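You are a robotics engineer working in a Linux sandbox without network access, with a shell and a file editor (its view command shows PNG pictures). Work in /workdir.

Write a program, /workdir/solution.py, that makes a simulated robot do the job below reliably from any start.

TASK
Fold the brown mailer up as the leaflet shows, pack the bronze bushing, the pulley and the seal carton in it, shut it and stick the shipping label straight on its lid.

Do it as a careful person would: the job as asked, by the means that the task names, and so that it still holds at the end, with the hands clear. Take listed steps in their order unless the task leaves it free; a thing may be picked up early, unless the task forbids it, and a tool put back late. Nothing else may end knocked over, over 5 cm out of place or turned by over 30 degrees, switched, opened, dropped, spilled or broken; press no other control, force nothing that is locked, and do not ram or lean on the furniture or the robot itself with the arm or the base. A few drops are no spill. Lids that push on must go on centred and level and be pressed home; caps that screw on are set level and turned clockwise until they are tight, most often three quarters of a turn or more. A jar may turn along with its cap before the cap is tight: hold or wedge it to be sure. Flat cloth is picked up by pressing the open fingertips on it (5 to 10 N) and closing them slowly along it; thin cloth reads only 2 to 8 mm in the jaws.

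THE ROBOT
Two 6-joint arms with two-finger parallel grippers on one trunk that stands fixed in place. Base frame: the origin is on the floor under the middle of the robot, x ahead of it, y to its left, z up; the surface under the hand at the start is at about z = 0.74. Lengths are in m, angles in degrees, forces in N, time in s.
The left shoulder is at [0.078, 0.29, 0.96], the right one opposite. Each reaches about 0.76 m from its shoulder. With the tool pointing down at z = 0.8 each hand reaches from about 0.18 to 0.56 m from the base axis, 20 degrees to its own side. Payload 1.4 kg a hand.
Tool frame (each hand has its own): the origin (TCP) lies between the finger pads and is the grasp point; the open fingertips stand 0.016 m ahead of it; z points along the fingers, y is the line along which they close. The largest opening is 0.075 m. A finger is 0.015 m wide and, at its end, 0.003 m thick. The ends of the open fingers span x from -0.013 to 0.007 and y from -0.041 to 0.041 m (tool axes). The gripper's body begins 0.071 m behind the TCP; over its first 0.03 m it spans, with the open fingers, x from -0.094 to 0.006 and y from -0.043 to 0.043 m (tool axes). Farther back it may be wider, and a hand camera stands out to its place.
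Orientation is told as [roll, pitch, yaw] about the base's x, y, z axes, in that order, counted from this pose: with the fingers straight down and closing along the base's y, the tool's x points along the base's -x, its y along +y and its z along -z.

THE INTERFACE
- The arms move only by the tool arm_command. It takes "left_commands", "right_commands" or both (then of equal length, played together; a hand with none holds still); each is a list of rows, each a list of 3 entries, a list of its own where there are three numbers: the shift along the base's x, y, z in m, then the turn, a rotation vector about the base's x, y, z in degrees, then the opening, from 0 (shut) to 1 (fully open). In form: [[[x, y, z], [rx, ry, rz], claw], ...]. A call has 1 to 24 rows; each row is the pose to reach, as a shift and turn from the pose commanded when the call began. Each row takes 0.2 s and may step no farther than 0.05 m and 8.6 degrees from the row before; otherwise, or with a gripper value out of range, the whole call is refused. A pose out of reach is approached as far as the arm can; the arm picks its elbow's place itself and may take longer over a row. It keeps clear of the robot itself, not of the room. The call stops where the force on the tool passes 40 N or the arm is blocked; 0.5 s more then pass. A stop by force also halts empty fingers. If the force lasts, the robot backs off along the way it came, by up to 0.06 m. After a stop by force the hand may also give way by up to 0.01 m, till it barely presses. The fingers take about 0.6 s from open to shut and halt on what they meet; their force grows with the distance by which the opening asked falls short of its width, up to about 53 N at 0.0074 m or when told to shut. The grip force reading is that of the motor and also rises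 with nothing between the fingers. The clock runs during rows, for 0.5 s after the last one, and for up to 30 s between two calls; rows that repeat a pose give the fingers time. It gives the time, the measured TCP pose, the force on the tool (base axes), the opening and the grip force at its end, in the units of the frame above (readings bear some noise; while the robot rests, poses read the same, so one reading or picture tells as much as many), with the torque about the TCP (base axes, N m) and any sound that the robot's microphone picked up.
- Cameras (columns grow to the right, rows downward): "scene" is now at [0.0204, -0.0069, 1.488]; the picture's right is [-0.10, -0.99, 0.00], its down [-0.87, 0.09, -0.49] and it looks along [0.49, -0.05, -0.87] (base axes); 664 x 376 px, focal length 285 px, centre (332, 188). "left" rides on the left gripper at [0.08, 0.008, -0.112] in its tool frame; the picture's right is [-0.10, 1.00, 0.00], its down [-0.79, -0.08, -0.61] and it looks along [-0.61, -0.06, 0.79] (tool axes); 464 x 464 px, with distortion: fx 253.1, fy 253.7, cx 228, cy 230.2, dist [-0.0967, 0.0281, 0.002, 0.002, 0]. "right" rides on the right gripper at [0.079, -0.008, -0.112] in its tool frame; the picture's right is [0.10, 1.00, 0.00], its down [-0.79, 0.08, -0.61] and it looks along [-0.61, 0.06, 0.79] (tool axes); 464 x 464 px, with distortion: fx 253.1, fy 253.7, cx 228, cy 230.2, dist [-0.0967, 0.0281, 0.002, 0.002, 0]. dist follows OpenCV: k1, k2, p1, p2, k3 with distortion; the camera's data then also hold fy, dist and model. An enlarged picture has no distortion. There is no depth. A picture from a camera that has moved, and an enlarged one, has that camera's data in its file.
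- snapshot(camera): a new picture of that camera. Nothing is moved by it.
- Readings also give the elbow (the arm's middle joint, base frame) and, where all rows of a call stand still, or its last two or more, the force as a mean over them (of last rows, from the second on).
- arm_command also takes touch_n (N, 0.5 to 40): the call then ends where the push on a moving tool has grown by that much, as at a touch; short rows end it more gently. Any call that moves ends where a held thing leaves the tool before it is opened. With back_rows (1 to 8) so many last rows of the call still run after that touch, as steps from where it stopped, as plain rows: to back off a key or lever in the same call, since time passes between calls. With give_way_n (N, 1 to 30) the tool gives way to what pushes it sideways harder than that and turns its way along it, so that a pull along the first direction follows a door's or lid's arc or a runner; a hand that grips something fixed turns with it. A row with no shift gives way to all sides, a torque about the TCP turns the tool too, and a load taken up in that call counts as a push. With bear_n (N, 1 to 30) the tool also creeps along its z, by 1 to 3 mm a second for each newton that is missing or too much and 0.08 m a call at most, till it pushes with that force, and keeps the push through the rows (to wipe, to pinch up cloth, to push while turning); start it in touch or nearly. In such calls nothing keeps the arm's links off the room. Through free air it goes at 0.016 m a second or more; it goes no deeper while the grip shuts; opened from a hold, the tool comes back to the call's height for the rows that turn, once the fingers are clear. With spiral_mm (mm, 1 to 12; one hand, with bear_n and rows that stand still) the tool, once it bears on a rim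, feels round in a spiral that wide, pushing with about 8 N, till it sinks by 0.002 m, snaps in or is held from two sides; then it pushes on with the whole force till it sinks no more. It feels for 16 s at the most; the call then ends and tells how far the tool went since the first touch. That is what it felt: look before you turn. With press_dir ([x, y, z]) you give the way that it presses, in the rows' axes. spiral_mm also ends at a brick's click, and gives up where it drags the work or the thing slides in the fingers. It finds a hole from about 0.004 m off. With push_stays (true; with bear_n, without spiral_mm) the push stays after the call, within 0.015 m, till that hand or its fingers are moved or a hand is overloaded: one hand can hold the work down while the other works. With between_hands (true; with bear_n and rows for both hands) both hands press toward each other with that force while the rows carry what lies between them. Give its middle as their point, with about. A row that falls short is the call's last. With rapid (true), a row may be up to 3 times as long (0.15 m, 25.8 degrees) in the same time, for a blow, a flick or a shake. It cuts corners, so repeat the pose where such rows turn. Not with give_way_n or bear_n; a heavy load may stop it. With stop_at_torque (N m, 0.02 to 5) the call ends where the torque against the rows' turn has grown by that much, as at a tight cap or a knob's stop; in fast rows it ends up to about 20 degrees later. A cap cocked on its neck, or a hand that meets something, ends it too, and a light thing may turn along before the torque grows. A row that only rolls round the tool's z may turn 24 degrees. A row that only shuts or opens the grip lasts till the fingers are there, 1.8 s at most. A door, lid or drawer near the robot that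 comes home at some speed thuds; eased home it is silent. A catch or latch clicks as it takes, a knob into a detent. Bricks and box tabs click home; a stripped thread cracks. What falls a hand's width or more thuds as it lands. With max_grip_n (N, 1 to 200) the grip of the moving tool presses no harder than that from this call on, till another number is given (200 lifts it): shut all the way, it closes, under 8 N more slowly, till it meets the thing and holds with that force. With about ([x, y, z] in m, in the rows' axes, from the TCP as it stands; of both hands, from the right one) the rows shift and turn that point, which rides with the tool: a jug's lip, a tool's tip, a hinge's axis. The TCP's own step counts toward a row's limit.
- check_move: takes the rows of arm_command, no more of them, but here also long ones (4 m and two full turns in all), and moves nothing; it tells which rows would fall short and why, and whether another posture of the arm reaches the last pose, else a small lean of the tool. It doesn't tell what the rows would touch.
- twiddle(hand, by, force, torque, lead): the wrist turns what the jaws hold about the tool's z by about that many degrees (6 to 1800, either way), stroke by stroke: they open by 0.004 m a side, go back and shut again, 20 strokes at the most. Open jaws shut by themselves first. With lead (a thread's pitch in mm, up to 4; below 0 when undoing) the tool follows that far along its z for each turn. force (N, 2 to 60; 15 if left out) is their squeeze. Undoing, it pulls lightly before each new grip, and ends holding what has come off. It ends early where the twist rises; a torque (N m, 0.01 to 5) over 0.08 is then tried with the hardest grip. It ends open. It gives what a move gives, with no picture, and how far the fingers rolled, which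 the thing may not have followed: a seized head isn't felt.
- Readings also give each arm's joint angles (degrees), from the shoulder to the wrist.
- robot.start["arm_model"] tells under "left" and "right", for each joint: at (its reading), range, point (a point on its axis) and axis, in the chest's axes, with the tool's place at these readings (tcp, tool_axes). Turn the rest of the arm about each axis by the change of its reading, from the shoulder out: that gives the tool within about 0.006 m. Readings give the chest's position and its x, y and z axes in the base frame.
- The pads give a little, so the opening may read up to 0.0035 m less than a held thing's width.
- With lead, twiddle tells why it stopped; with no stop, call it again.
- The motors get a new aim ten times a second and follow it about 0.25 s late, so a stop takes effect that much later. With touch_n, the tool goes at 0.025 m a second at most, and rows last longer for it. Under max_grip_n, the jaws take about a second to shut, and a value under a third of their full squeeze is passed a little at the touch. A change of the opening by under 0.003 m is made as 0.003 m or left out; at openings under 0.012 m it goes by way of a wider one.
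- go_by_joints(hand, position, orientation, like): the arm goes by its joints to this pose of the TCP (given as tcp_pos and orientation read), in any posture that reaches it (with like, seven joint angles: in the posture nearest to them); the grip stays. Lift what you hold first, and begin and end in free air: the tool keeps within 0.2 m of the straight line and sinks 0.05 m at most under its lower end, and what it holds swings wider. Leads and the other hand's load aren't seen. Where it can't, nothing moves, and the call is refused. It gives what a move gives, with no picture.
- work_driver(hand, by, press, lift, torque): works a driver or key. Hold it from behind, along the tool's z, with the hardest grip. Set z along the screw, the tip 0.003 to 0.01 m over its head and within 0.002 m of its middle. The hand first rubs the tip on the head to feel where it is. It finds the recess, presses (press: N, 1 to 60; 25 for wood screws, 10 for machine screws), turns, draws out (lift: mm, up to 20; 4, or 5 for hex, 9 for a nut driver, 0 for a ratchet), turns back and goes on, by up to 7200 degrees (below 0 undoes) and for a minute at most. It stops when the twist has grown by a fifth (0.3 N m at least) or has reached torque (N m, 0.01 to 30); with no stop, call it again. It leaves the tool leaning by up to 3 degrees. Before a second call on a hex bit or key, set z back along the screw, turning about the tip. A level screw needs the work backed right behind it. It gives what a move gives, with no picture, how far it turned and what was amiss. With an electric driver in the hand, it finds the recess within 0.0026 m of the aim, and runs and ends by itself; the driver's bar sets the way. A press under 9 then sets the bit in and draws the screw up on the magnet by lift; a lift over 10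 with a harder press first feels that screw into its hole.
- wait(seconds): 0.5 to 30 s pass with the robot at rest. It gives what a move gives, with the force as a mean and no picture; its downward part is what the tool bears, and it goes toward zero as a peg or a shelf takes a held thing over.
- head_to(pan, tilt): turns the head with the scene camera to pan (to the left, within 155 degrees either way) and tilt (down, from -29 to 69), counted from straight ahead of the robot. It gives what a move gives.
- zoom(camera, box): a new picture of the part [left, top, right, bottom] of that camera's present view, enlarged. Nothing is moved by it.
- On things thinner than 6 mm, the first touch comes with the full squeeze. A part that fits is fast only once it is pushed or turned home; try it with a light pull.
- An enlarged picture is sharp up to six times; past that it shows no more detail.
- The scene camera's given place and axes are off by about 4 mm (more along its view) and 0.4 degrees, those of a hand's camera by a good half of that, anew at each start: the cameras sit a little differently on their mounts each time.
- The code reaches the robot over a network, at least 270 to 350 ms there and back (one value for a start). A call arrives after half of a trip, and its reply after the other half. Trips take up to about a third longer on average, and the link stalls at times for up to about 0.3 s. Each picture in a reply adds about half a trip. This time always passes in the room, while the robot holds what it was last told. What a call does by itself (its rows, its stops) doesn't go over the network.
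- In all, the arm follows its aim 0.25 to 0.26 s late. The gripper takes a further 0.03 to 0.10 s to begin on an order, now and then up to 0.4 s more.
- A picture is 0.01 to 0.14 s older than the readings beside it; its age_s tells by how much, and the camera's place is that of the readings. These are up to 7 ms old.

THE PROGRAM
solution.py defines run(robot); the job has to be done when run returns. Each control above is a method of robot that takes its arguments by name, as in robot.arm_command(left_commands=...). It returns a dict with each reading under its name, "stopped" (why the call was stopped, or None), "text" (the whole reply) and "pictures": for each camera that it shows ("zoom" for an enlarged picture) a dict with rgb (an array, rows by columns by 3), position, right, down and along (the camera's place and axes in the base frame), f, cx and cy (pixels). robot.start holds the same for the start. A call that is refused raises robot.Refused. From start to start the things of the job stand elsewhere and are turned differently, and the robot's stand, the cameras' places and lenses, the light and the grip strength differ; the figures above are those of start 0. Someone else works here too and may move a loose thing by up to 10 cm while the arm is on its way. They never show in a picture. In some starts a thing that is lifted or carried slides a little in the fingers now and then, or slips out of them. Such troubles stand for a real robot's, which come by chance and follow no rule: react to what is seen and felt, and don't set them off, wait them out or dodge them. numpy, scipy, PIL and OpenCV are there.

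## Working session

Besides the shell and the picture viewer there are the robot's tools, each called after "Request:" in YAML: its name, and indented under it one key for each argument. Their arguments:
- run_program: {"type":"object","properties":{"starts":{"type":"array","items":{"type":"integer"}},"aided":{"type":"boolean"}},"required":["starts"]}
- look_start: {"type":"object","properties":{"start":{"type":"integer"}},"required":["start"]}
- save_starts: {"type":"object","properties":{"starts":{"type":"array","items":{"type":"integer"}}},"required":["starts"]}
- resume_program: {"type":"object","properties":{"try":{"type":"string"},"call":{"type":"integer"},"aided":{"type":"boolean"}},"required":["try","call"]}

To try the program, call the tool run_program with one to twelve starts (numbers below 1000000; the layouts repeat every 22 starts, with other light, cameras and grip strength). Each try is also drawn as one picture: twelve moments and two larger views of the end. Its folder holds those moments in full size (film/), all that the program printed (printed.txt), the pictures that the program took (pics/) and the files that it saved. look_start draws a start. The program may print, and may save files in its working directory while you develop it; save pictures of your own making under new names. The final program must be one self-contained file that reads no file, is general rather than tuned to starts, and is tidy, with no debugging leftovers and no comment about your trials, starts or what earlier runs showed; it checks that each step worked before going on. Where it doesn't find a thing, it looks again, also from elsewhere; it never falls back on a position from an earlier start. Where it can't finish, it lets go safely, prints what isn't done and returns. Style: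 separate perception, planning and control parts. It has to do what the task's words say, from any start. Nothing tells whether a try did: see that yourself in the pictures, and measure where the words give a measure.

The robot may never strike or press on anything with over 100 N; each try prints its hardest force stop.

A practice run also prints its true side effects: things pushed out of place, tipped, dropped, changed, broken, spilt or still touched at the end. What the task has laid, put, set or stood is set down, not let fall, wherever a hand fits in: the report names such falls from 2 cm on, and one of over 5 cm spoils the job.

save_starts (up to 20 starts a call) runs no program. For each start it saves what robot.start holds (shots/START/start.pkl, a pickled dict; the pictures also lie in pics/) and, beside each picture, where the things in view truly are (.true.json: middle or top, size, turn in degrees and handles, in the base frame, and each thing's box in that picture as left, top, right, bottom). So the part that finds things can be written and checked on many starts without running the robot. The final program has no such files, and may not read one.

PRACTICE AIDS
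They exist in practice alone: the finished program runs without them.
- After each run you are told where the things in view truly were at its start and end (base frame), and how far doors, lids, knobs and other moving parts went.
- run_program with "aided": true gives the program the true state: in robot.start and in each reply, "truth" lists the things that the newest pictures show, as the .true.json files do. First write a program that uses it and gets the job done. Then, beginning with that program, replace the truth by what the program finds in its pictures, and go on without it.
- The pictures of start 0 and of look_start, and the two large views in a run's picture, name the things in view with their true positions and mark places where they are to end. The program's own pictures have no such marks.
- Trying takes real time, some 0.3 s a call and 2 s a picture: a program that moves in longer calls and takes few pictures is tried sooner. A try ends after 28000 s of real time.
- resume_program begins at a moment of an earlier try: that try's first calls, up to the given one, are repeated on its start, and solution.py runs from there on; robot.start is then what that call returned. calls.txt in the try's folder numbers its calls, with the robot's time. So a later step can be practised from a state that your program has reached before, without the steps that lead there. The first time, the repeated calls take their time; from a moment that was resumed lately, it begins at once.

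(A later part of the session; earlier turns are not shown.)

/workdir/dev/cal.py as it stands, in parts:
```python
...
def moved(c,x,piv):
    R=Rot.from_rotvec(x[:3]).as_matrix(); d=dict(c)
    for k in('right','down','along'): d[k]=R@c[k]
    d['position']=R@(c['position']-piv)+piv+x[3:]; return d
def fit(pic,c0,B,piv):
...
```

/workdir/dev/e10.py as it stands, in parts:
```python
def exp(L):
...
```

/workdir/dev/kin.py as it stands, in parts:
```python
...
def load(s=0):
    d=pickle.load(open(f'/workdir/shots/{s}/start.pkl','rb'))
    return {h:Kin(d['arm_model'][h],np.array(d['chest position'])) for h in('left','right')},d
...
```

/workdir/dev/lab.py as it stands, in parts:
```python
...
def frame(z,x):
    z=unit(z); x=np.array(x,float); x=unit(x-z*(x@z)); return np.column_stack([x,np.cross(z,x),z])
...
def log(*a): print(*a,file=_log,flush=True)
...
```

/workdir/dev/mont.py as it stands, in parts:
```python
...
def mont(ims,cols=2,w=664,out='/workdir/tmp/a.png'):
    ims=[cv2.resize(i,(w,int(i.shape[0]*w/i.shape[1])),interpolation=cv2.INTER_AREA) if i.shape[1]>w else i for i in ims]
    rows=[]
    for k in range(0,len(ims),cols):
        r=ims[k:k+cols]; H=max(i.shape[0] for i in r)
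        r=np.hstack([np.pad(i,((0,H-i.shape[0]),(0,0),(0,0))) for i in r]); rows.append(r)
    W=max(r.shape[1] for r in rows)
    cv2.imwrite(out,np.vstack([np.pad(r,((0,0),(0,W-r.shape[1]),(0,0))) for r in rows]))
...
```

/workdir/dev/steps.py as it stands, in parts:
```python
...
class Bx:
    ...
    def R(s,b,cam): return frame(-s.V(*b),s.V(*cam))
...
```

```bash
mkdir -p /workdir/src && cd /workdir && cat > src/10_base.py <<'E'
"""Fold the mailer, pack it, shut it and label it."""
import cv2
import numpy as np
from scipy.ndimage import map_coordinates
from scipy.optimize import minimize
from scipy.spatial.transform import Rotation

# ======================================================================================
# Geometry
# ======================================================================================

DEG = np.pi / 180
MM = 1e-3
TABLE_Z = 0.74
UP = np.array([0.0, 0.0, 1.0])
HANDS = ("left", "right")


class Failure(Exception):
    """A step of the job could not be done."""


def sin(degrees):
    return np.sin(degrees * DEG)


def cos(degrees):
    return np.cos(degrees * DEG)


def wrap(degrees):
    return (degrees + 180) % 360 - 180


def unit(vector):
    vector = np.array(vector, float)
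    return vector / np.linalg.norm(vector)


def exp_rot(rotation_vector):
    return cv2.Rodrigues(np.array(rotation_vector, float))[0]


def log_rot(matrix):
    return Rotation.from_matrix(matrix).as_rotvec()


def turn(axis, degrees):
    return exp_rot(unit(axis) * degrees * DEG)


def tool_axes(along, camera_side):
    """Axes of a tool whose fingers point along one direction, its camera toward another."""
    z = unit(along)
    x = unit(np.array(camera_side, float) - z * (z @ camera_side))
    return np.column_stack([x, np.cross(z, x), z])


def other(hand):
    return "right" if hand == "left" else "left"


# ======================================================================================
# The mailer: flat panels joined by creases
#
# Its own frame lies under the middle of the bottom: X to the right, Y toward the lid.
# ======================================================================================

CARD = 2.8 * MM
BOTTOM_X, BOTTOM_Y = 93.2, 51.7  # half sizes of the bottom, crease to crease, in mm


class Panel:
    def __init__(self, parent, pivot, axis, outline, mirror=(1, 1), slots=()):
        scale = np.array(mirror) * MM
        self.parent = parent
        self.pivot = np.r_[pivot * scale, CARD / 2]
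        self.axis = np.array([axis[0] * mirror[1], axis[1] * mirror[0], 0.0])
        self.outline = np.array(outline) * scale
        self.slots = [np.array(slot) * scale for slot in slots]
        hull = cv2.convexHull((self.outline / MM).astype(np.float32))[:, 0] * MM
        self.hull_normals = outward_normals(hull)
        self.hull_offsets = (self.hull_normals * hull).sum(1)

    def depth_inside(self, points):
        """How far points of the flat blank lie inside this panel (negative outside)."""
        return (self.hull_offsets - points @ self.hull_normals.T).min(-1)


def outward_normals(polygon):
    sides = np.roll(polygon, -1, 0) - polygon
    normals = sides[:, ::-1] * [1, -1] / np.linalg.norm(sides, axis=1)[:, None]
    return normals * np.sign((normals * (polygon - polygon.mean(0))).sum())


def symmetric(half, mirror=(-1, 1)):
    return list(half) + [(x * mirror[0], y * mirror[1]) for x, y in half[::-1]]


def make_panels():
    slots = [[(s * x, y) for x, y in symmetric([(85, 10.8), (89.7, 10.8)], (1, -1))] for s in (1, -1)]
    wall = [(91.2, 51.7), (91.2, 114.6)]
    notch = [(11, 114.6), (9.5, 109.1), (5.5, 105.1)]
    tuck = [(78, 214.2), (78, 249), (75, 260), (67, 268.5), (56, 271.8)]
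    ear = [(90, 55), (134.5, 55), (138.3, 59), (138.3, 97), (114, 111.3), (90, 113.3)]
    wing = [(82, 117.7), (94, 119.5), (107, 127), (120.5, 138.7), (136.7, 159.5), (136.7, 189.5), (82, 208.6)]
    outer = symmetric([(93.2, 51.7), (99, 53.3), (157.7, 53.3)], (1, -1))
    top = symmetric([(156.3, 49.2), (163, 49.2)], (1, -1))
    inner = symmetric([(163, 49.2), (225.6, 46.2)], (1, -1))
    along_x, along_y = (1, 0), (0, -1)
    panels = {
        "bottom": Panel(None, (0, 0), along_x, symmetric([(93.2, -51.7), (93.2, 51.7)]), slots=slots),
        "front wall": Panel("bottom", (0, 51.7), along_x, symmetric(wall + notch), (1, -1)),
        "back wall": Panel("bottom", (0, 51.7), along_x, symmetric(wall)),
        "lid": Panel("back wall", (0, 114.6), along_x, symmetric([(83.3, 114.6), (83.3, 215.3)])),
        "tuck flap": Panel("lid", (0, 214.2), along_x, symmetric(tuck)),
    }
    for side, s in (("left", -1), ("right", 1)):
        panels[side + " front ear"] = Panel("front wall", (90, 0), along_y, ear, (s, -1))
        panels[side + " back ear"] = Panel("back wall", (90, 0), along_y, ear, (s, 1))
        panels[side + " outer wall"] = Panel("bottom", (93.2, 0), along_y, outer, (s, 1))
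        panels[side + " wall top"] = Panel(side + " outer wall", (156.3, 0), along_y, top, (s, 1))
        panels[side + " inner wall"] = Panel(side + " wall top", (163, 0), along_y, inner, (s, 1))
        panels[side + " lid wing"] = Panel("lid", (82, 0), along_y, wing, (s, 1))
    return panels


PANELS = make_panels()
NAMES = list(PANELS)
CREASES = NAMES[1:]


def lineage(name):
    """The creases that move a panel."""
    return [] if name == "bottom" else lineage(PANELS[name].parent) + [name]


MOVED_BY = np.array([[crease in lineage(name) for crease in CREASES] for name in NAMES], float)


def sample_cut_edges(step=4 * MM):
    """Points on the cut edges of the flat blank: panel numbers, places, outward normals."""
    samples = []
    for number, (name, panel) in enumerate(PANELS.items()):
        joined = [p for n, p in PANELS.items() if p.parent == name or n == panel.parent]
        for polygon, sign in [(panel.outline, 1)] + [(slot, -1) for slot in panel.slots]:
            normals = sign * outward_normals(polygon)
            for a, b, normal in zip(polygon, np.roll(polygon, -1, 0), normals):
                count = int(np.linalg.norm(b - a) / step)
                for point in a + np.outer((np.arange(count) + 0.5) / max(count, 1), b - a):
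                    if sign < 0 or all(p.depth_inside(point + normal * MM) < -0.3 * MM for p in joined):
                        samples.append((number, np.r_[point, CARD / 2], np.r_[normal, 0]))
    return [np.array(column) for column in zip(*samples)]


EDGE_PANEL, EDGE_POINT, EDGE_NORMAL = sample_cut_edges()


class Mailer:
    """The mailer at one place with given fold angles."""

    def __init__(self, placement, angles):
        self.origin = np.array(placement[:3], float)
        self.yaw = wrap(placement[5] / DEG)
        self.axes = turn(UP, self.yaw)
        self.angles = dict(zip(CREASES, np.array(angles) / DEG))
        frames = {"bottom": (self.axes @ exp_rot([*placement[3:5], 0]), self.origin)}
        for name, angle in zip(CREASES, angles):
            panel = PANELS[name]
            rotation, shift = frames[panel.parent]
            fold = exp_rot(panel.axis * angle)
            frames[name] = (rotation @ fold, rotation @ (panel.pivot - fold @ panel.pivot) + shift)
        self.frames = frames
        self.rotations = np.array([frames[name][0] for name in NAMES])
        self.shifts = np.array([frames[name][1] for name in NAMES])

    def at(self, x, y, z):
        """A place given in mm in the mailer's frame."""
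        return self.origin + self.axes @ [x * MM, y * MM, z * MM]

    def way(self, x, y, z):
        """A direction given in the mailer's frame."""
        return self.axes @ np.array([x, y, z], float)

    def tool(self, wrist_side, camera_side):
        """Axes of a tool whose wrist and camera lie in these directions from its fingertips."""
        return tool_axes(-self.way(*wrist_side), self.way(*camera_side))

    def on_panel(self, name, x, y, z=0.0):
        """Where a place of the flat blank (in mm, z from the card's middle) is now."""
        rotation, shift = self.frames[name]
        return rotation @ [x * MM, y * MM, z * MM + CARD / 2] + shift

    def first_hit(self, eye, targets, skip=None):
        """For rays from the eye through the targets: the nearest panel and its distance (1 = target)."""
        nearest, hit = np.full(len(targets), np.inf), np.full(len(targets), -1)
        for number, name in enumerate(NAMES):
            rotation, shift = self.frames[name]
            start, rays = (eye - shift) @ rotation, (targets - eye) @ rotation
            face = CARD if start[2] > CARD / 2 else 0.0
            reach = (face - start[2]) / np.where(np.abs(rays[:, 2]) < 1e-9, 1e-9, rays[:, 2])
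            inside = PANELS[name].depth_inside(start[:2] + reach[:, None] * rays[:, :2]) > 0
            closer = inside & (reach > 0) & (reach < nearest) & (number != skip)
            nearest[closer], hit[closer] = reach[closer], number
        return hit, nearest

E
cat > src/20_arm.py <<'E'

# ======================================================================================
# The arms: kinematics, errors of the readings, room taken up
# ======================================================================================

FINGERTIP = np.array([0.0, 0.0, 0.016])
JAW_SPAN = 0.075
HAND_CAMERA = np.array([0.08, 0.0, -0.112])
DOWN = np.diag([-1.0, 1.0, -1.0])
SERVO_STIFFNESS = np.array([80.0, 80.0, 80.0, 10.0, 10.0, 10.0])  # N m per radian
JOINT_FRICTION = np.array([0.2, 1.05, 0.6, 0.4, 0.45, 0.45]) * DEG  # lag of a moving joint

# Balls (x, y, z, radius in mm, tool frame) that fill the hand's body and one finger.
HAND_BALLS = MM * np.array(
    [(x, y, -78, 14) for x in range(-85, 0, 16) for y in (-33, -11, 11, 33)]
    + [(-44, 0, z, 31) for z in (-100, -125, -150, -175)]
    + [(x, 0, -120, 10) for x in (10, 30, 50)]
    + [(80, 0, -118, 20)]
)
FINGER_BALLS = MM * np.array(
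    [(1.5, 1.5, 12, 4), (0, 4, 0, 7), (-12, 5, -8, 6), (0, 7, -20, 8), (-25, 7, -20, 7)]
    + [(0, 11, -42, 10), (-25, 11, -42, 10), (-48, 11, -42, 10), (-70, 13, -56, 10), (-88, 13, -58, 8)]
)


class Chain:
    """The six joints of one arm."""

    def __init__(self, hand):
        self.side = 1 if hand == "left" else -1
        y, mirror = 0.3 * self.side, -self.side
        self.base = np.array([0.06, y, TABLE_Z])
        self.zero = np.radians([0, 0, 90, 90, 90, 0])
        self.limits = np.radians([[-148, 173], [-88, 118], [2, 175], [-88, 88], [2, 178], [-118, 118]])
        self.points = np.array(
            [[0.06, y, 0.919], [0.08, y, 0.96], [0.08, y, 1.224], [0.325, y, 1.284], [0.3645, y, 1.21], [0.325, y, 1.1747]]
        )
        self.axes = np.array([[0, 0, mirror], [0, 1, 0], [0, 1, 0], [0, 1, 0], [-mirror, 0, 0], [0, 0, -mirror]], float)
        self.tcp = np.array([0.281, y, 1.0436])

    def forward(self, joints):
        """TCP, tool axes, and a point and the direction of each joint's axis."""
        rotation, shift, points, axes = np.eye(3), np.zeros(3), [], []
        for point, axis, angle in zip(self.points, self.axes, joints - self.zero):
            points.append(rotation @ point + shift)
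            axes.append(rotation @ axis)
            step = exp_rot(axis * angle)
            rotation, shift = rotation @ step, rotation @ (point - step @ point) + shift
        return rotation @ self.tcp + shift, rotation @ DOWN, np.array(points), np.array(axes)

    def tip(self, joints):
        tcp, rotation = self.forward(joints)[:2]
        return tcp + rotation @ FINGERTIP, rotation

    def solve(self, tip, rotation, seed=None):
        """Joint angles that put the fingertips' middle at a pose, or None."""
        if seed is None:
            reach = tip - 0.19 * rotation[:, 2] - self.base
            seed = np.array([-self.side * np.arctan2(reach[1], reach[0]), 0.7, 1.1, 0.9, np.pi / 2, 0.0])
        joints, target = seed.copy(), tip - rotation @ FINGERTIP
        for _ in range(60):
            tcp, now, points, axes = self.forward(joints)
            error = np.r_[target - tcp, 0.2 * log_rot(rotation @ now.T)]
            if np.linalg.norm(error) < 2e-5:
                return joints
            jacobian = np.vstack([np.cross(axes, tcp - points).T, 0.2 * axes.T])
            step = jacobian.T @ np.linalg.solve(jacobian @ jacobian.T + 2e-5 * np.eye(6), error)
            joints = np.clip(joints + step * min(1, 0.3 / np.abs(step).max()), *self.limits.T)
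        return joints if np.linalg.norm(error) < 5e-4 else None

    def margin(self, joints):
        """Degrees left to the nearest joint limit."""
        return min((joints - self.limits[:, 0]).min(), (self.limits[:, 1] - joints).min()) / DEG

    def weight_torques(self, joints):
        tcp, rotation, points, axes = self.forward(joints)
        centres = [points[1:3].mean(0), points[2:4].mean(0), points[4], points[5], tcp - rotation @ [0.04, 0, 0.09]]
        masses = np.array([1.3, 1.0, 0.45, 0.35, 0.7])
        torques = np.zeros(6)
        for j in range(1, 6):
            lever = masses[j - 1:] @ (np.array(centres[j - 1:]) - points[j])
            torques[j] = 9.81 * (axes[j][1] * lever[0] - axes[j][0] * lever[1])
        return torques

    def push_torques(self, joints, force):
        tcp, rotation, points, axes = self.forward(joints)
        return np.cross(axes, tcp + rotation @ FINGERTIP - points) @ force

    def balls(self, joints, width):
        """Balls (x, y, z, radius) that fill the arm: fingers first, then the hand and the links."""
        tcp, rotation, points, axes = self.forward(joints)
        finger = FINGER_BALLS + [0, width / 2, 0, 0]
        hand = np.vstack([finger, finger * [1, -1, 1, 1], HAND_BALLS])
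        parts = [np.c_[hand[:, :3] @ rotation.T + tcp, hand[:, 3]]]
        wrist = points[4] + axes[4] * (axes[4] @ (points[5] - points[4]))
        for a, b, radius, count in (
            (points[4], wrist, 0.04, 3), (points[3], points[4], 0.042, 3),
            (points[2], points[3], 0.045, 8), (points[1], points[2], 0.045, 6),
        ):
            parts.append(np.c_[np.linspace(a, b, count), np.full(count, radius)])
        return np.vstack(parts)


CHAINS = {hand: Chain(hand) for hand in HANDS}


def gap_between(balls, others):
    distances = np.linalg.norm(balls[:, None, :3] - others[:, :3], axis=2)
    return (distances - balls[:, 3:] - others[:, 3]).min()

E
cat > src/30_belief.py <<'E'

# ======================================================================================
# Perception: one estimate of the mailer, the cameras and the arms' reading errors
# ======================================================================================


class Camera:
    def __init__(self, picture, position, axes):
        self.picture, self.position, self.axes = picture, position, axes
        self.height, self.width = picture["rgb"].shape[:2]

    def project(self, points):
        local = (points - self.position) @ self.axes
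        depth = np.maximum(local[..., 2], 1e-3)
        x, y = local[..., 0] / depth, local[..., 1] / depth
        if "dist" in self.picture:
            k1, k2, p1, p2, _ = self.picture["dist"]
            r2 = np.minimum(x * x + y * y, 2.5)
            gain = 1 + k1 * r2 + k2 * r2 * r2
            x, y = (x * gain + 2 * p1 * x * y + p2 * (r2 + 2 * x * x),
                    y * gain + p1 * (r2 + 2 * y * y) + 2 * p2 * x * y)
        f = self.picture["f"]
        return np.stack([self.picture["cx"] + f * x, self.picture["cy"] + self.picture.get("fy", f) * y], -1)

    def shows(self, pixels, border=3):
        return ((pixels >= border) & (pixels <= [self.width - 1 - border, self.height - 1 - border])).all(-1)

    def moved(self, twist, centre):
        rotation = exp_rot(twist[:3])
        return Camera(self.picture, rotation @ (self.position - centre) + centre + twist[3:], rotation @ self.axes)


class View:
    """A picture with the arms' readings at that moment."""

    def __init__(self, name, picture, joints, widths):
        self.name, self.picture, self.joints, self.widths = name, picture, joints, widths
        self.position = np.array(picture["position"], float)
        axes = np.column_stack([picture["right"], picture["down"], picture["along"]])
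        self.axes = Rotation.from_matrix(axes).as_matrix()
        logs = np.log(cv2.GaussianBlur(picture["rgb"].astype(np.float32), (0, 0), 0.6) + 4)
        self.light = logs[..., 1]
        self.warmth = cv2.GaussianBlur(logs[..., 0] - logs[..., 2], (0, 0), 1.0)
        self.redness = cv2.GaussianBlur(logs[..., 0] - logs[..., 1], (0, 0), 0.8)


def read(image, pixels):
    return map_coordinates(image, [pixels[..., 1], pixels[..., 0]], order=1, mode="nearest")


PLACEMENT, ANGLES, SCENE_MOUNT = slice(0, 6), slice(6, 22), slice(22, 28)
OFFSETS = {"left": slice(28, 34), "right": slice(46, 52)}
FLEX = {"left": slice(34, 40), "right": slice(52, 58)}
HAND_MOUNT = {"left": slice(40, 46), "right": slice(58, 64)}
STATE_SIZE = 64


class Belief:
    """Mean and covariance of the mailer's place and folds, the camera mounts and the joints' errors."""

    def __init__(self):
        self.mean, spread = np.zeros(STATE_SIZE), np.zeros(STATE_SIZE)
        self.mean[2] = TABLE_Z
        spread[PLACEMENT] = [0.01, 0.01, 0.1 * MM, 0.03 * DEG, 0.03 * DEG, 3 * DEG]
        spread[ANGLES] = 0.05 * DEG
        spread[SCENE_MOUNT] = [0.4 * DEG] * 3 + [5 * MM] * 3
        for hand in HANDS:
            spread[OFFSETS[hand]] = 2.5 * DEG
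            self.mean[FLEX[hand]] = np.array([0.08, 0.08, 0.08, 0.3, 0.3, 0.3]) * DEG
            spread[FLEX[hand]] = np.array([0.01, 0.08, 0.1, 0.25, 0.2, 0.01]) * DEG
            spread[HAND_MOUNT[hand]] = [0.25 * DEG] * 3 + [2.5 * MM] * 3
        self.cov = np.diag(spread ** 2)
        self.card_warmth = {}

    def mailer(self, state=None):
        state = self.mean if state is None else state
        return Mailer(state[PLACEMENT], state[ANGLES])

    def loosen(self, index, spread, value=None):
        """Forget what was known of one number."""
        self.cov[index, :] = self.cov[:, index] = 0
        self.cov[index, index] = spread ** 2
        if value is not None:
            self.mean[index] = value

    def expect_place(self, shift, degrees, centre=None, yaw=None):
        for axis in (0, 1):
            self.loosen(axis, shift, None if centre is None else centre[axis])
        self.loosen(5, degrees * DEG, None if yaw is None else yaw * DEG)

    def expect_fold(self, crease, spread, angle=None):
        self.loosen(ANGLES.start + CREASES.index(crease), spread * DEG, None if angle is None else angle * DEG)

    def joint_errors(self, hand, joints, state=None):
        """True joint angles less those read, for an arm that bears only its own weight."""
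        state = self.mean if state is None else state
        return state[OFFSETS[hand]] + state[FLEX[hand]] * CHAINS[hand].weight_torques(joints)

    def camera(self, view, state=None, play=np.zeros(6)):
        """The true camera of a view, and how its turn and shift depend on the state and the joints' play."""
        state = self.mean if state is None else state
        slopes = np.zeros((6, STATE_SIZE))
        if view.name == "scene":
            slopes[:, SCENE_MOUNT] = np.eye(6)
            camera = Camera(view.picture, view.position, view.axes)
            return camera.moved(state[SCENE_MOUNT] + 0.1 * play, view.position), slopes, 0.1 * np.eye(6)
        chain, joints = CHAINS[view.name], view.joints[view.name]
        read_tcp, read_axes = chain.forward(joints)[:2]
        tcp, axes, points, joint_axes = chain.forward(joints + self.joint_errors(view.name, joints, state) + play)
        mount = state[HAND_MOUNT[view.name]]
        position = tcp + axes @ (read_axes.T @ (view.position - read_tcp) + mount[3:])
        by_joint = np.vstack([joint_axes.T, np.cross(joint_axes, position - points).T])
        slopes[:, OFFSETS[view.name]] = by_joint
        slopes[:, FLEX[view.name]] = by_joint * chain.weight_torques(joints)
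        slopes[:, HAND_MOUNT[view.name]] = np.kron(np.eye(2), axes)
        return Camera(view.picture, position, axes @ exp_rot(mount[:3]) @ read_axes.T @ view.axes), slopes, by_joint

    def robot_balls(self, view, state=None):
        return np.vstack([
            CHAINS[hand].balls(view.joints[hand] + self.joint_errors(hand, view.joints[hand], state), view.widths[hand])
            for hand in HANDS
        ])

E
cat > src/35_edges.py <<'E'

JOINT_PLAY = np.array([0.12, 0.12, 0.15, 0.2, 0.2, 0.25]) * DEG


def hidden_by_balls(eye, points, balls, margin):
    """Which points have one of the balls in front of them."""
    balls = balls[np.linalg.norm(balls[:, :3] - eye, axis=1) > balls[:, 3] + 0.035]
    rays = points - eye
    lengths = np.linalg.norm(rays, axis=1)[:, None]
    centres = balls[:, :3] - eye
    along = (rays / lengths) @ centres.T
    across = (centres ** 2).sum(1) - along ** 2
    return ((across < (balls[:, 3] + margin) ** 2) & (along > 0) & (along < lengths + balls[:, 3])).any(1)


class Outline:
    """The cut edges of the mailer that a camera should see."""

    def __init__(self, mailer, camera, balls=None):
        rotations = mailer.rotations[EDGE_PANEL]
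        points = np.einsum("nij,nj->ni", rotations, EDGE_POINT) + mailer.shifts[EDGE_PANEL]
        outward = np.einsum("nij,nj->ni", rotations, EDGE_NORMAL)
        faces = rotations[:, :, 2]
        to_eye = camera.position - points
        distances = np.linalg.norm(to_eye, axis=1)
        facing = (faces * to_eye).sum(1) / distances
        points = points + faces * np.sign(facing)[:, None] * CARD / 2
        pixels = camera.project(points)
        keep = camera.shows(pixels, 5) & (np.abs(facing) > 0.12) & ((points - camera.position) @ camera.axes[:, 2] > 0.03)
        keep[keep] = mailer.first_hit(camera.position, (points - outward * MM)[keep], EDGE_PANEL[keep])[1] > 1 - 2 * MM / distances[keep]
        if balls is not None:
            keep[keep] = ~hidden_by_balls(camera.position, points[keep], balls, 2 * MM)
        self.panels, self.points, self.pixels = EDGE_PANEL[keep], points[keep], pixels[keep]
        outward, faces = outward[keep], faces[keep]
        self.outward = outward
        tangents = camera.project(self.points + np.cross(outward, faces) * MM) - self.pixels
        normals = tangents[:, ::-1] * [1, -1] / np.linalg.norm(tangents, axis=1)[:, None]
        inward = camera.project(self.points - outward * MM) - self.pixels
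        self.normals = -normals * np.sign((inward * normals).sum(1))[:, None]
        self.scale = camera.picture["f"] / distances[keep]  # pixels per metre
        self.gradients = np.stack(
            [((camera.project(self.points + step) - self.pixels) * self.normals).sum(1) / MM for step in np.eye(3) * MM], 1
        )

    def slopes(self, mailer, camera, camera_slopes, play_slopes):
        """How far each edge moves outward in the picture with the state and with the joints' play."""
        by_twist = -np.c_[np.cross(self.points - camera.position, self.gradients), self.gradients]
        slopes = by_twist @ camera_slopes
        slopes[:, :3] += self.gradients
        slopes[:, 3:6] += np.cross(self.points - mailer.origin, self.gradients) @ mailer.axes
        for column, name in enumerate(CREASES):
            rotation, shift = mailer.frames[name]
            pivot, axis = rotation @ PANELS[name].pivot + shift, rotation @ PANELS[name].axis
            swing = np.cross(self.points - pivot, self.gradients) @ axis
            slopes[:, ANGLES.start + column] = swing * MOVED_BY[self.panels, column]
        return slopes, by_twist @ play_slopes


def find_edges(view, outline, reach, card_warmth, candidates=3):
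    """Offsets (pixels, outward) and strengths of the likeliest card edges near each predicted one."""
    half = 3
    spacing = np.maximum(0.5, reach * outline.scale / 14)[:, None]
    steps = np.arange(-14 - half, 15 + half)
    pixels = outline.pixels[:, None] + (steps * spacing)[..., None] * outline.normals[:, None]
    sideways = (outline.normals[:, ::-1] * [1, -1] * (1.2 * MM * outline.scale)[:, None])[:, None]
    light, warmth = (
        sum(read(image, pixels + k * sideways) for k in (-1, 0, 1)) / 3 for image in (view.light, view.warmth)
    )
    count = len(steps) - 2 * half
    inside = sum(light[:, k:k + count] for k in range(half)) / half
    outside = sum(light[:, half + 1 + k:half + 1 + k + count] for k in range(half)) / half
    strength = inside - outside
    warm = warmth > card_warmth - 0.22
    strength *= warm[:, :count] & warm[:, -count:]
    peaks = (strength[:, 1:-1] >= strength[:, :-2]) & (strength[:, 1:-1] > strength[:, 2:]) & (strength[:, 1:-1] > 0.08)
    ranked = np.argsort(-np.where(peaks, strength[:, 1:-1], 0), axis=1)[:, :candidates]
    before, at, after = (np.take_along_axis(strength, ranked + k, 1) for k in range(3))
    offsets = (ranked + 1 - 14 + 0.5 * (before - after) / np.minimum(before - 2 * at + after, -1e-6)) * spacing
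    found = np.take_along_axis(peaks, ranked, 1)
    return np.where(found, offsets, 1e3), np.where(found, at, 0)


def fit_edges(belief, views, start=None, reaches=(8, 5, 3, 2)):
    """Fit the mailer's edges to the views. Returns the new mean and covariance and how well each panel matched."""
    size = STATE_SIZE + 6 * len(views)
    prior = np.r_[belief.mean, np.zeros(size - STATE_SIZE)]
    information = np.diag(np.r_[np.zeros(STATE_SIZE), np.tile(JOINT_PLAY ** -2, len(views))])
    information[:STATE_SIZE, :STATE_SIZE] = np.linalg.inv(belief.cov)
    state = prior.copy()
    if start is not None:
        state[:len(start)] = start
    for reach in reaches:
        mailer, blocks = belief.mailer(state), []
        for number, view in enumerate(views):
            play = slice(STATE_SIZE + 6 * number, STATE_SIZE + 6 * number + 6)
            camera, camera_slopes, play_slopes = belief.camera(view, state, state[play])
            outline = Outline(mailer, camera, belief.robot_balls(view, state))
            slopes = np.zeros((len(outline.points), size))
            slopes[:, :STATE_SIZE], slopes[:, play] = outline.slopes(mailer, camera, camera_slopes, play_slopes)
            offsets, strengths = find_edges(view, outline, reach * MM, belief.card_warmth[view.name])
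            noise = np.hypot(0.4, 0.3 * MM * outline.scale)
            blocks.append((slopes, offsets, strengths, noise, reach * MM * outline.scale, outline.panels))
        slopes, offsets, strengths, noise, window, panels = (np.concatenate(part) for part in zip(*blocks))
        step, rows = np.zeros(size), np.arange(len(noise))
        for share in (0.6, 0.45, 0.3, 0.22, 0.16, 0.12):
            width = np.maximum(1.5 * noise, share * window)[:, None]
            misses = offsets - (slopes @ step)[:, None]
            support = np.minimum(strengths / 0.25, 1) / (1 + (misses / width) ** 2) ** 2
            best = support.argmax(1)
            weights = 0.25 * support[rows, best] / np.maximum(noise, 0.5 * width[:, 0]) ** 2
            total = information + (slopes.T * weights) @ slopes
            step = np.linalg.solve(total, information @ (prior - state) + slopes.T @ (weights * offsets[rows, best]))
        state += step
    matched = np.abs(misses[rows, best]) < 2.5 * noise
    matches = {name: (int(matched[panels == n].sum()), int((panels == n).sum())) for n, name in enumerate(NAMES)}
    return state[:STATE_SIZE], np.linalg.inv(total)[:STATE_SIZE, :STATE_SIZE], matches


def match_share(matches, names=NAMES):
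    matched, seen = np.sum([matches[name] for name in names], axis=0)
    return matched / max(seen, 1)


def card_contrast(view):
    """A picture that is 1 on what looks like card, -1 on the table and 0 on what has no warm colour."""
    warm = view.warmth > np.percentile(view.warmth, 85) - 0.33
    warm = cv2.erode(warm.astype(np.uint8), np.ones((3, 3))) > 0
    levels = np.clip(np.exp(view.light[warm]), 0, 255).astype(np.uint8)
    threshold = np.log(cv2.threshold(levels, 0, 255, cv2.THRESH_OTSU)[0] + 1)
    contrast = np.where(warm, np.clip((view.light - threshold) / 0.15, -1, 1), 0).astype(np.float32)
    return contrast, float(np.median(view.warmth[contrast > 0.9]))


def flat_rim():
    """Points and normals of the flat blank's outer rim."""
    beyond = EDGE_POINT[:, :2] + 6 * MM * EDGE_NORMAL[:, :2]
    free = np.all([panel.depth_inside(beyond) < 0 for panel in PANELS.values()], axis=0)
    return EDGE_POINT[free], EDGE_NORMAL[free]


RIM_POINT, RIM_NORMAL = flat_rim()


def search_flat_blank(belief, view):
    """Middle, yaw and score (1 at best) of the flat blank, sought over the whole table."""
    cell, low = 4 * MM, np.array([-0.05, -0.6])
    grid = np.stack(np.meshgrid(np.arange(250), np.arange(300), indexing="ij"), -1) * cell + low
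    camera = belief.camera(view)[0]
    pixels = camera.project(np.dstack([grid, np.full(grid.shape[:2], TABLE_Z + CARD)]))
    contrast, belief.card_warmth[view.name] = card_contrast(view)
    top_view = cv2.GaussianBlur(read(contrast, pixels) * camera.shows(pixels), (0, 0), 1.0).astype(np.float32)
    best = (-1, None, None)
    for yaw in range(-180, 180, 3):
        kernel = np.zeros((151, 151), np.float32)
        for depth, sign in ((-7 * MM, 1), (7 * MM, -1)):
            cells = np.round((RIM_POINT + depth * RIM_NORMAL) @ turn(UP, yaw).T / cell).astype(int) + 75
            np.add.at(kernel, (cells[:, 0], cells[:, 1]), sign / (2 * len(cells)))
        scores = cv2.filter2D(top_view, -1, kernel, borderType=cv2.BORDER_CONSTANT)
        index = np.unravel_index(scores.argmax(), scores.shape)
        if scores[index] > best[0]:
            best = (float(scores[index]), grid[index], yaw)
    return best


def align_hand_view(belief, view):
    """A state under which a hand camera's picture of the flat blank roughly fits."""
    contrast, belief.card_warmth[view.name] = card_contrast(view)
    mailer = belief.mailer()
    camera, slopes, _ = belief.camera(view)
    spread = slopes @ belief.cov @ slopes.T + np.diag([0.2 * DEG] * 3 + [MM] * 3) ** 2
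    root = np.linalg.cholesky(spread)
    points, normals = RIM_POINT @ mailer.axes.T + mailer.origin, RIM_NORMAL @ mailer.axes.T
    error = np.zeros(6)
    for blur, depth in ((10, 15 * MM), (5, 8 * MM), (2, 4 * MM)):
        image = cv2.GaussianBlur(contrast, (0, 0), blur)

        def cost(guess):
            moved = camera.moved(root @ guess, camera.position)
            inner, outer = moved.project(points - depth * normals), moved.project(points + depth * normals)
            seen = moved.shows(inner) & moved.shows(outer)
            return 0.003 * guess @ guess - np.mean((read(image, inner) - read(image, outer)) * seen)

        error = minimize(cost, error, method="BFGS", options=dict(eps=0.02, maxiter=40)).x
    return belief.mean + belief.cov @ slopes.T @ np.linalg.solve(spread, root @ error)

E
cat > dev/off.py <<'E'
"offline helpers"
import sys,os,glob,pickle,time
sys.path.insert(0,'/workdir/dev'); import mont
for f in sorted(glob.glob('/workdir/src/*.py')): exec(compile(open(f).read(),f,'exec'))
np.set_printoptions(suppress=True,precision=2,linewidth=200)
def oldview(r):
    name={'zoom':'scene','hzleft':'left','hzright':'right'}.get(r['cam'],r['cam']); R=r['read']
    return View(name,r['pic'],{h:np.array(R[h+'_joint angles'])[[0,1,3,4,5,6]]*DEG for h in HANDS},{h:R[h+'_gripper_width'] for h in HANDS})
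def draw(b,v,state=None,im=None,col=(0,255,0),k=1):
    im=cv2.resize(v.picture['rgb'][:,:,::-1],None,fx=k,fy=k,interpolation=cv2.INTER_CUBIC) if im is None else im
    o=Outline(b.mailer(state),b.camera(v,state)[0],b.robot_balls(v,state))
    for u in o.pixels: cv2.circle(im,tuple(np.round(((u+.5)*k-.5)*16).astype(int).tolist()),16,col,-1,cv2.LINE_AA,4)
    return im
E
cat > tmp/t1.py <<'E'
exec(open('/workdir/dev/off.py').read())
for run in sys.argv[1:]:
    rec=pickle.load(open('/workdir/runs/%s/rec.pkl'%run,'rb')); b=Belief(); v=oldview(rec[0]); t=time.time()
    s,c,yaw=search_flat_blank(b,v); print(s,c,yaw,time.time()-t); b.expect_place(.01,3,c,yaw)
    b.mean,b.cov,m=fit_edges(b,[v]); print(b.mean[:2]*1e3,b.mean[5]/DEG,match_share(m)); ims=[draw(b,v)]; out=[]
    for r in rec[1:]:
        v=oldview(r)
        if v.name=='scene': continue
        h=v.name; q=v.joints[h]; p0=CHAINS[h].tip(q+b.joint_errors(h,q))[0]; t=time.time()
        st=align_hand_view(b,v); b.mean,b.cov,m=fit_edges(b,[v],st,(5,3,2))
        p1=CHAINS[h].tip(q+b.joint_errors(h,q))[0]; out.append('%s%.1f/%.2f'%(h[0],np.linalg.norm(p1-p0)*1e3,match_share(m))); ims.append(draw(b,v))
    print(' '.join(out),time.time()-t); print(b.mean[:2]*1e3,b.mean[5]/DEG,[t['centre']+[t['yaw']] for t in rec[0]['truth'] if t['name']=='brown mailer'],b.mean[SCENE_MOUNT]/([DEG]*3+[MM]*3))
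    for h in HANDS: print(b.mean[OFFSETS[h]]/DEG,b.mean[FLEX[h]]/DEG,b.mean[HAND_MOUNT[h]]/([DEG]*3+[MM]*3))
mont.mont([ims[i] for i in (0,1,2,23,24,25)],3,464)
E
python3 tmp/t1.py 022_start8 022_start13 022_start14
```

```text
0.8327060341835022 [0.4  0.04] -87 0.5611727237701416
[395.62  40.61] -86.6915914890172 0.9904942965779467
l15.4/0.95 l5.3/0.99 l0.9/0.91 l2.8/1.00 l1.0/0.95 l0.2/0.97 l0.9/0.97 l0.9/0.99 l0.2/0.88 l1.0/0.94 l0.3/0.95 l0.2/0.91 l0.2/0.96 l0.1/0.94 l0.1/1.00 l0.1/0.94 l0.3/0.88 0.3172450065612793
[409.5   39.92] -87.22135460783124 [[0.4, 0.042, 0.741, -87.0]] [-0.19  0.04 -0.49 13.27  3.34 -0.82]
[ 0.6  -1.63  0.03 -2.99  0.58 -2.29] [0.08 0.12 0.08 0.49 0.41 0.3 ] [-0.4  -0.09  0.1   0.2  -3.25  0.29]
[0. 0. 0. 0. 0. 0.] [0.08 0.08 0.08 0.3  0.3  0.3 ] [0. 0. 0. 0. 0. 0.]
0.789435088634491 [ 0.48 -0.02] -102 0.5431745052337646
[475.65 -21.05] -102.86977062292783 0.9904942965779467
l12.6/0.90 l7.6/0.95 l0.4/0.88 l2.3/0.95 l0.6/0.96 l0.7/0.97 l0.8/0.97 l1.0/0.98 l0.6/0.97 l1.2/0.99 l0.2/0.95 l0.4/0.99 l0.3/0.97 l0.3/0.94 l0.1/0.88 l0.1/0.97 l0.2/0.96 l0.1/0.98 l0.0/0.96 l0.1/0.93 l0.1/0.97 l0.2/0.90 r17.7/0.97 r7.0/0.95 r3.3/0.98 r5.2/0.98 r0.3/0.89 r0.2/0.92 r0.4/0.94 r0.7/0.94 r0.1/0.96 r0.3/0.98 r0.2/0.95 r0.1/0.98 r0.1/0.95 r1.4/0.91 r0.6/0.93 r0.7/0.97 0.2936825752258301
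[473.77  -1.75] -100.25526607704278 [[0.472, -0.017, 0.741, -102.0]] [-0.    0.39  2.54 -2.46  0.33  8.34]
[-2.41 -0.29 -0.56  2.9   0.4  -0.45] [0.08 0.04 0.06 0.3  0.45 0.3 ] [-0.15 -0.03  0.05  0.74 -1.62  2.27]
[ 2.33 -2.54  1.09 -5.    0.63  0.05] [0.08 0.12 0.15 0.31 0.37 0.3 ] [-0.07  0.08 -0.02 -0.74  1.3   1.1 ]
0.7907911539077759 [ 0.44 -0.04] -87 0.5391750335693359
[428.38 -43.9 ] -86.79206795953881 0.9904942965779467
l12.3/0.91 l1.5/0.97 l7.1/0.97 l1.2/0.81 l1.3/0.74 l0.9/0.87 l0.4/0.93 l1.5/0.91 l1.4/0.95 l0.5/0.95 l0.3/0.76 l0.2/0.80 l0.1/0.92 l0.1/0.96 l0.6/0.92 l0.3/0.98 l0.3/0.96 l0.1/0.73 l0.1/0.97 l0.1/0.96 l0.1/0.93 l0.1/0.90 r12.8/0.88 r2.6/0.89 r1.0/0.92 r1.8/0.72 r0.1/0.98 r2.3/0.83 r0.5/0.97 r0.4/0.92 r0.4/0.86 r0.1/0.92 r0.5/0.96 r0.1/0.84 r1.4/0.95 r0.1/0.95 r0.1/0.94 r0.4/0.78 r0.8/0.94 r0.1/0.91 r0.1/0.96 r0.1/0.90 r0.1/0.86 r0.1/0.96 0.336625337600708
[432.04 -30.95] -85.89896666612732 [[0.425, -0.04, 0.741, -87.0]] [-0.06  0.81  0.91  5.17  6.14  5.32]
[-0.55 -1.45  0.26 -0.42  1.96 -3.29] [0.08 0.11 0.   0.31 0.33 0.3 ] [-0.1   0.14  0.01  2.68  0.52 -3.92]
[ 1.34 -1.47  0.34 -2.75  0.94  1.38] [ 0.08  0.1  -0.02  0.39  0.23  0.3 ] [ 0.17  0.24  0.02  1.8  -0.14  0.08]
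```

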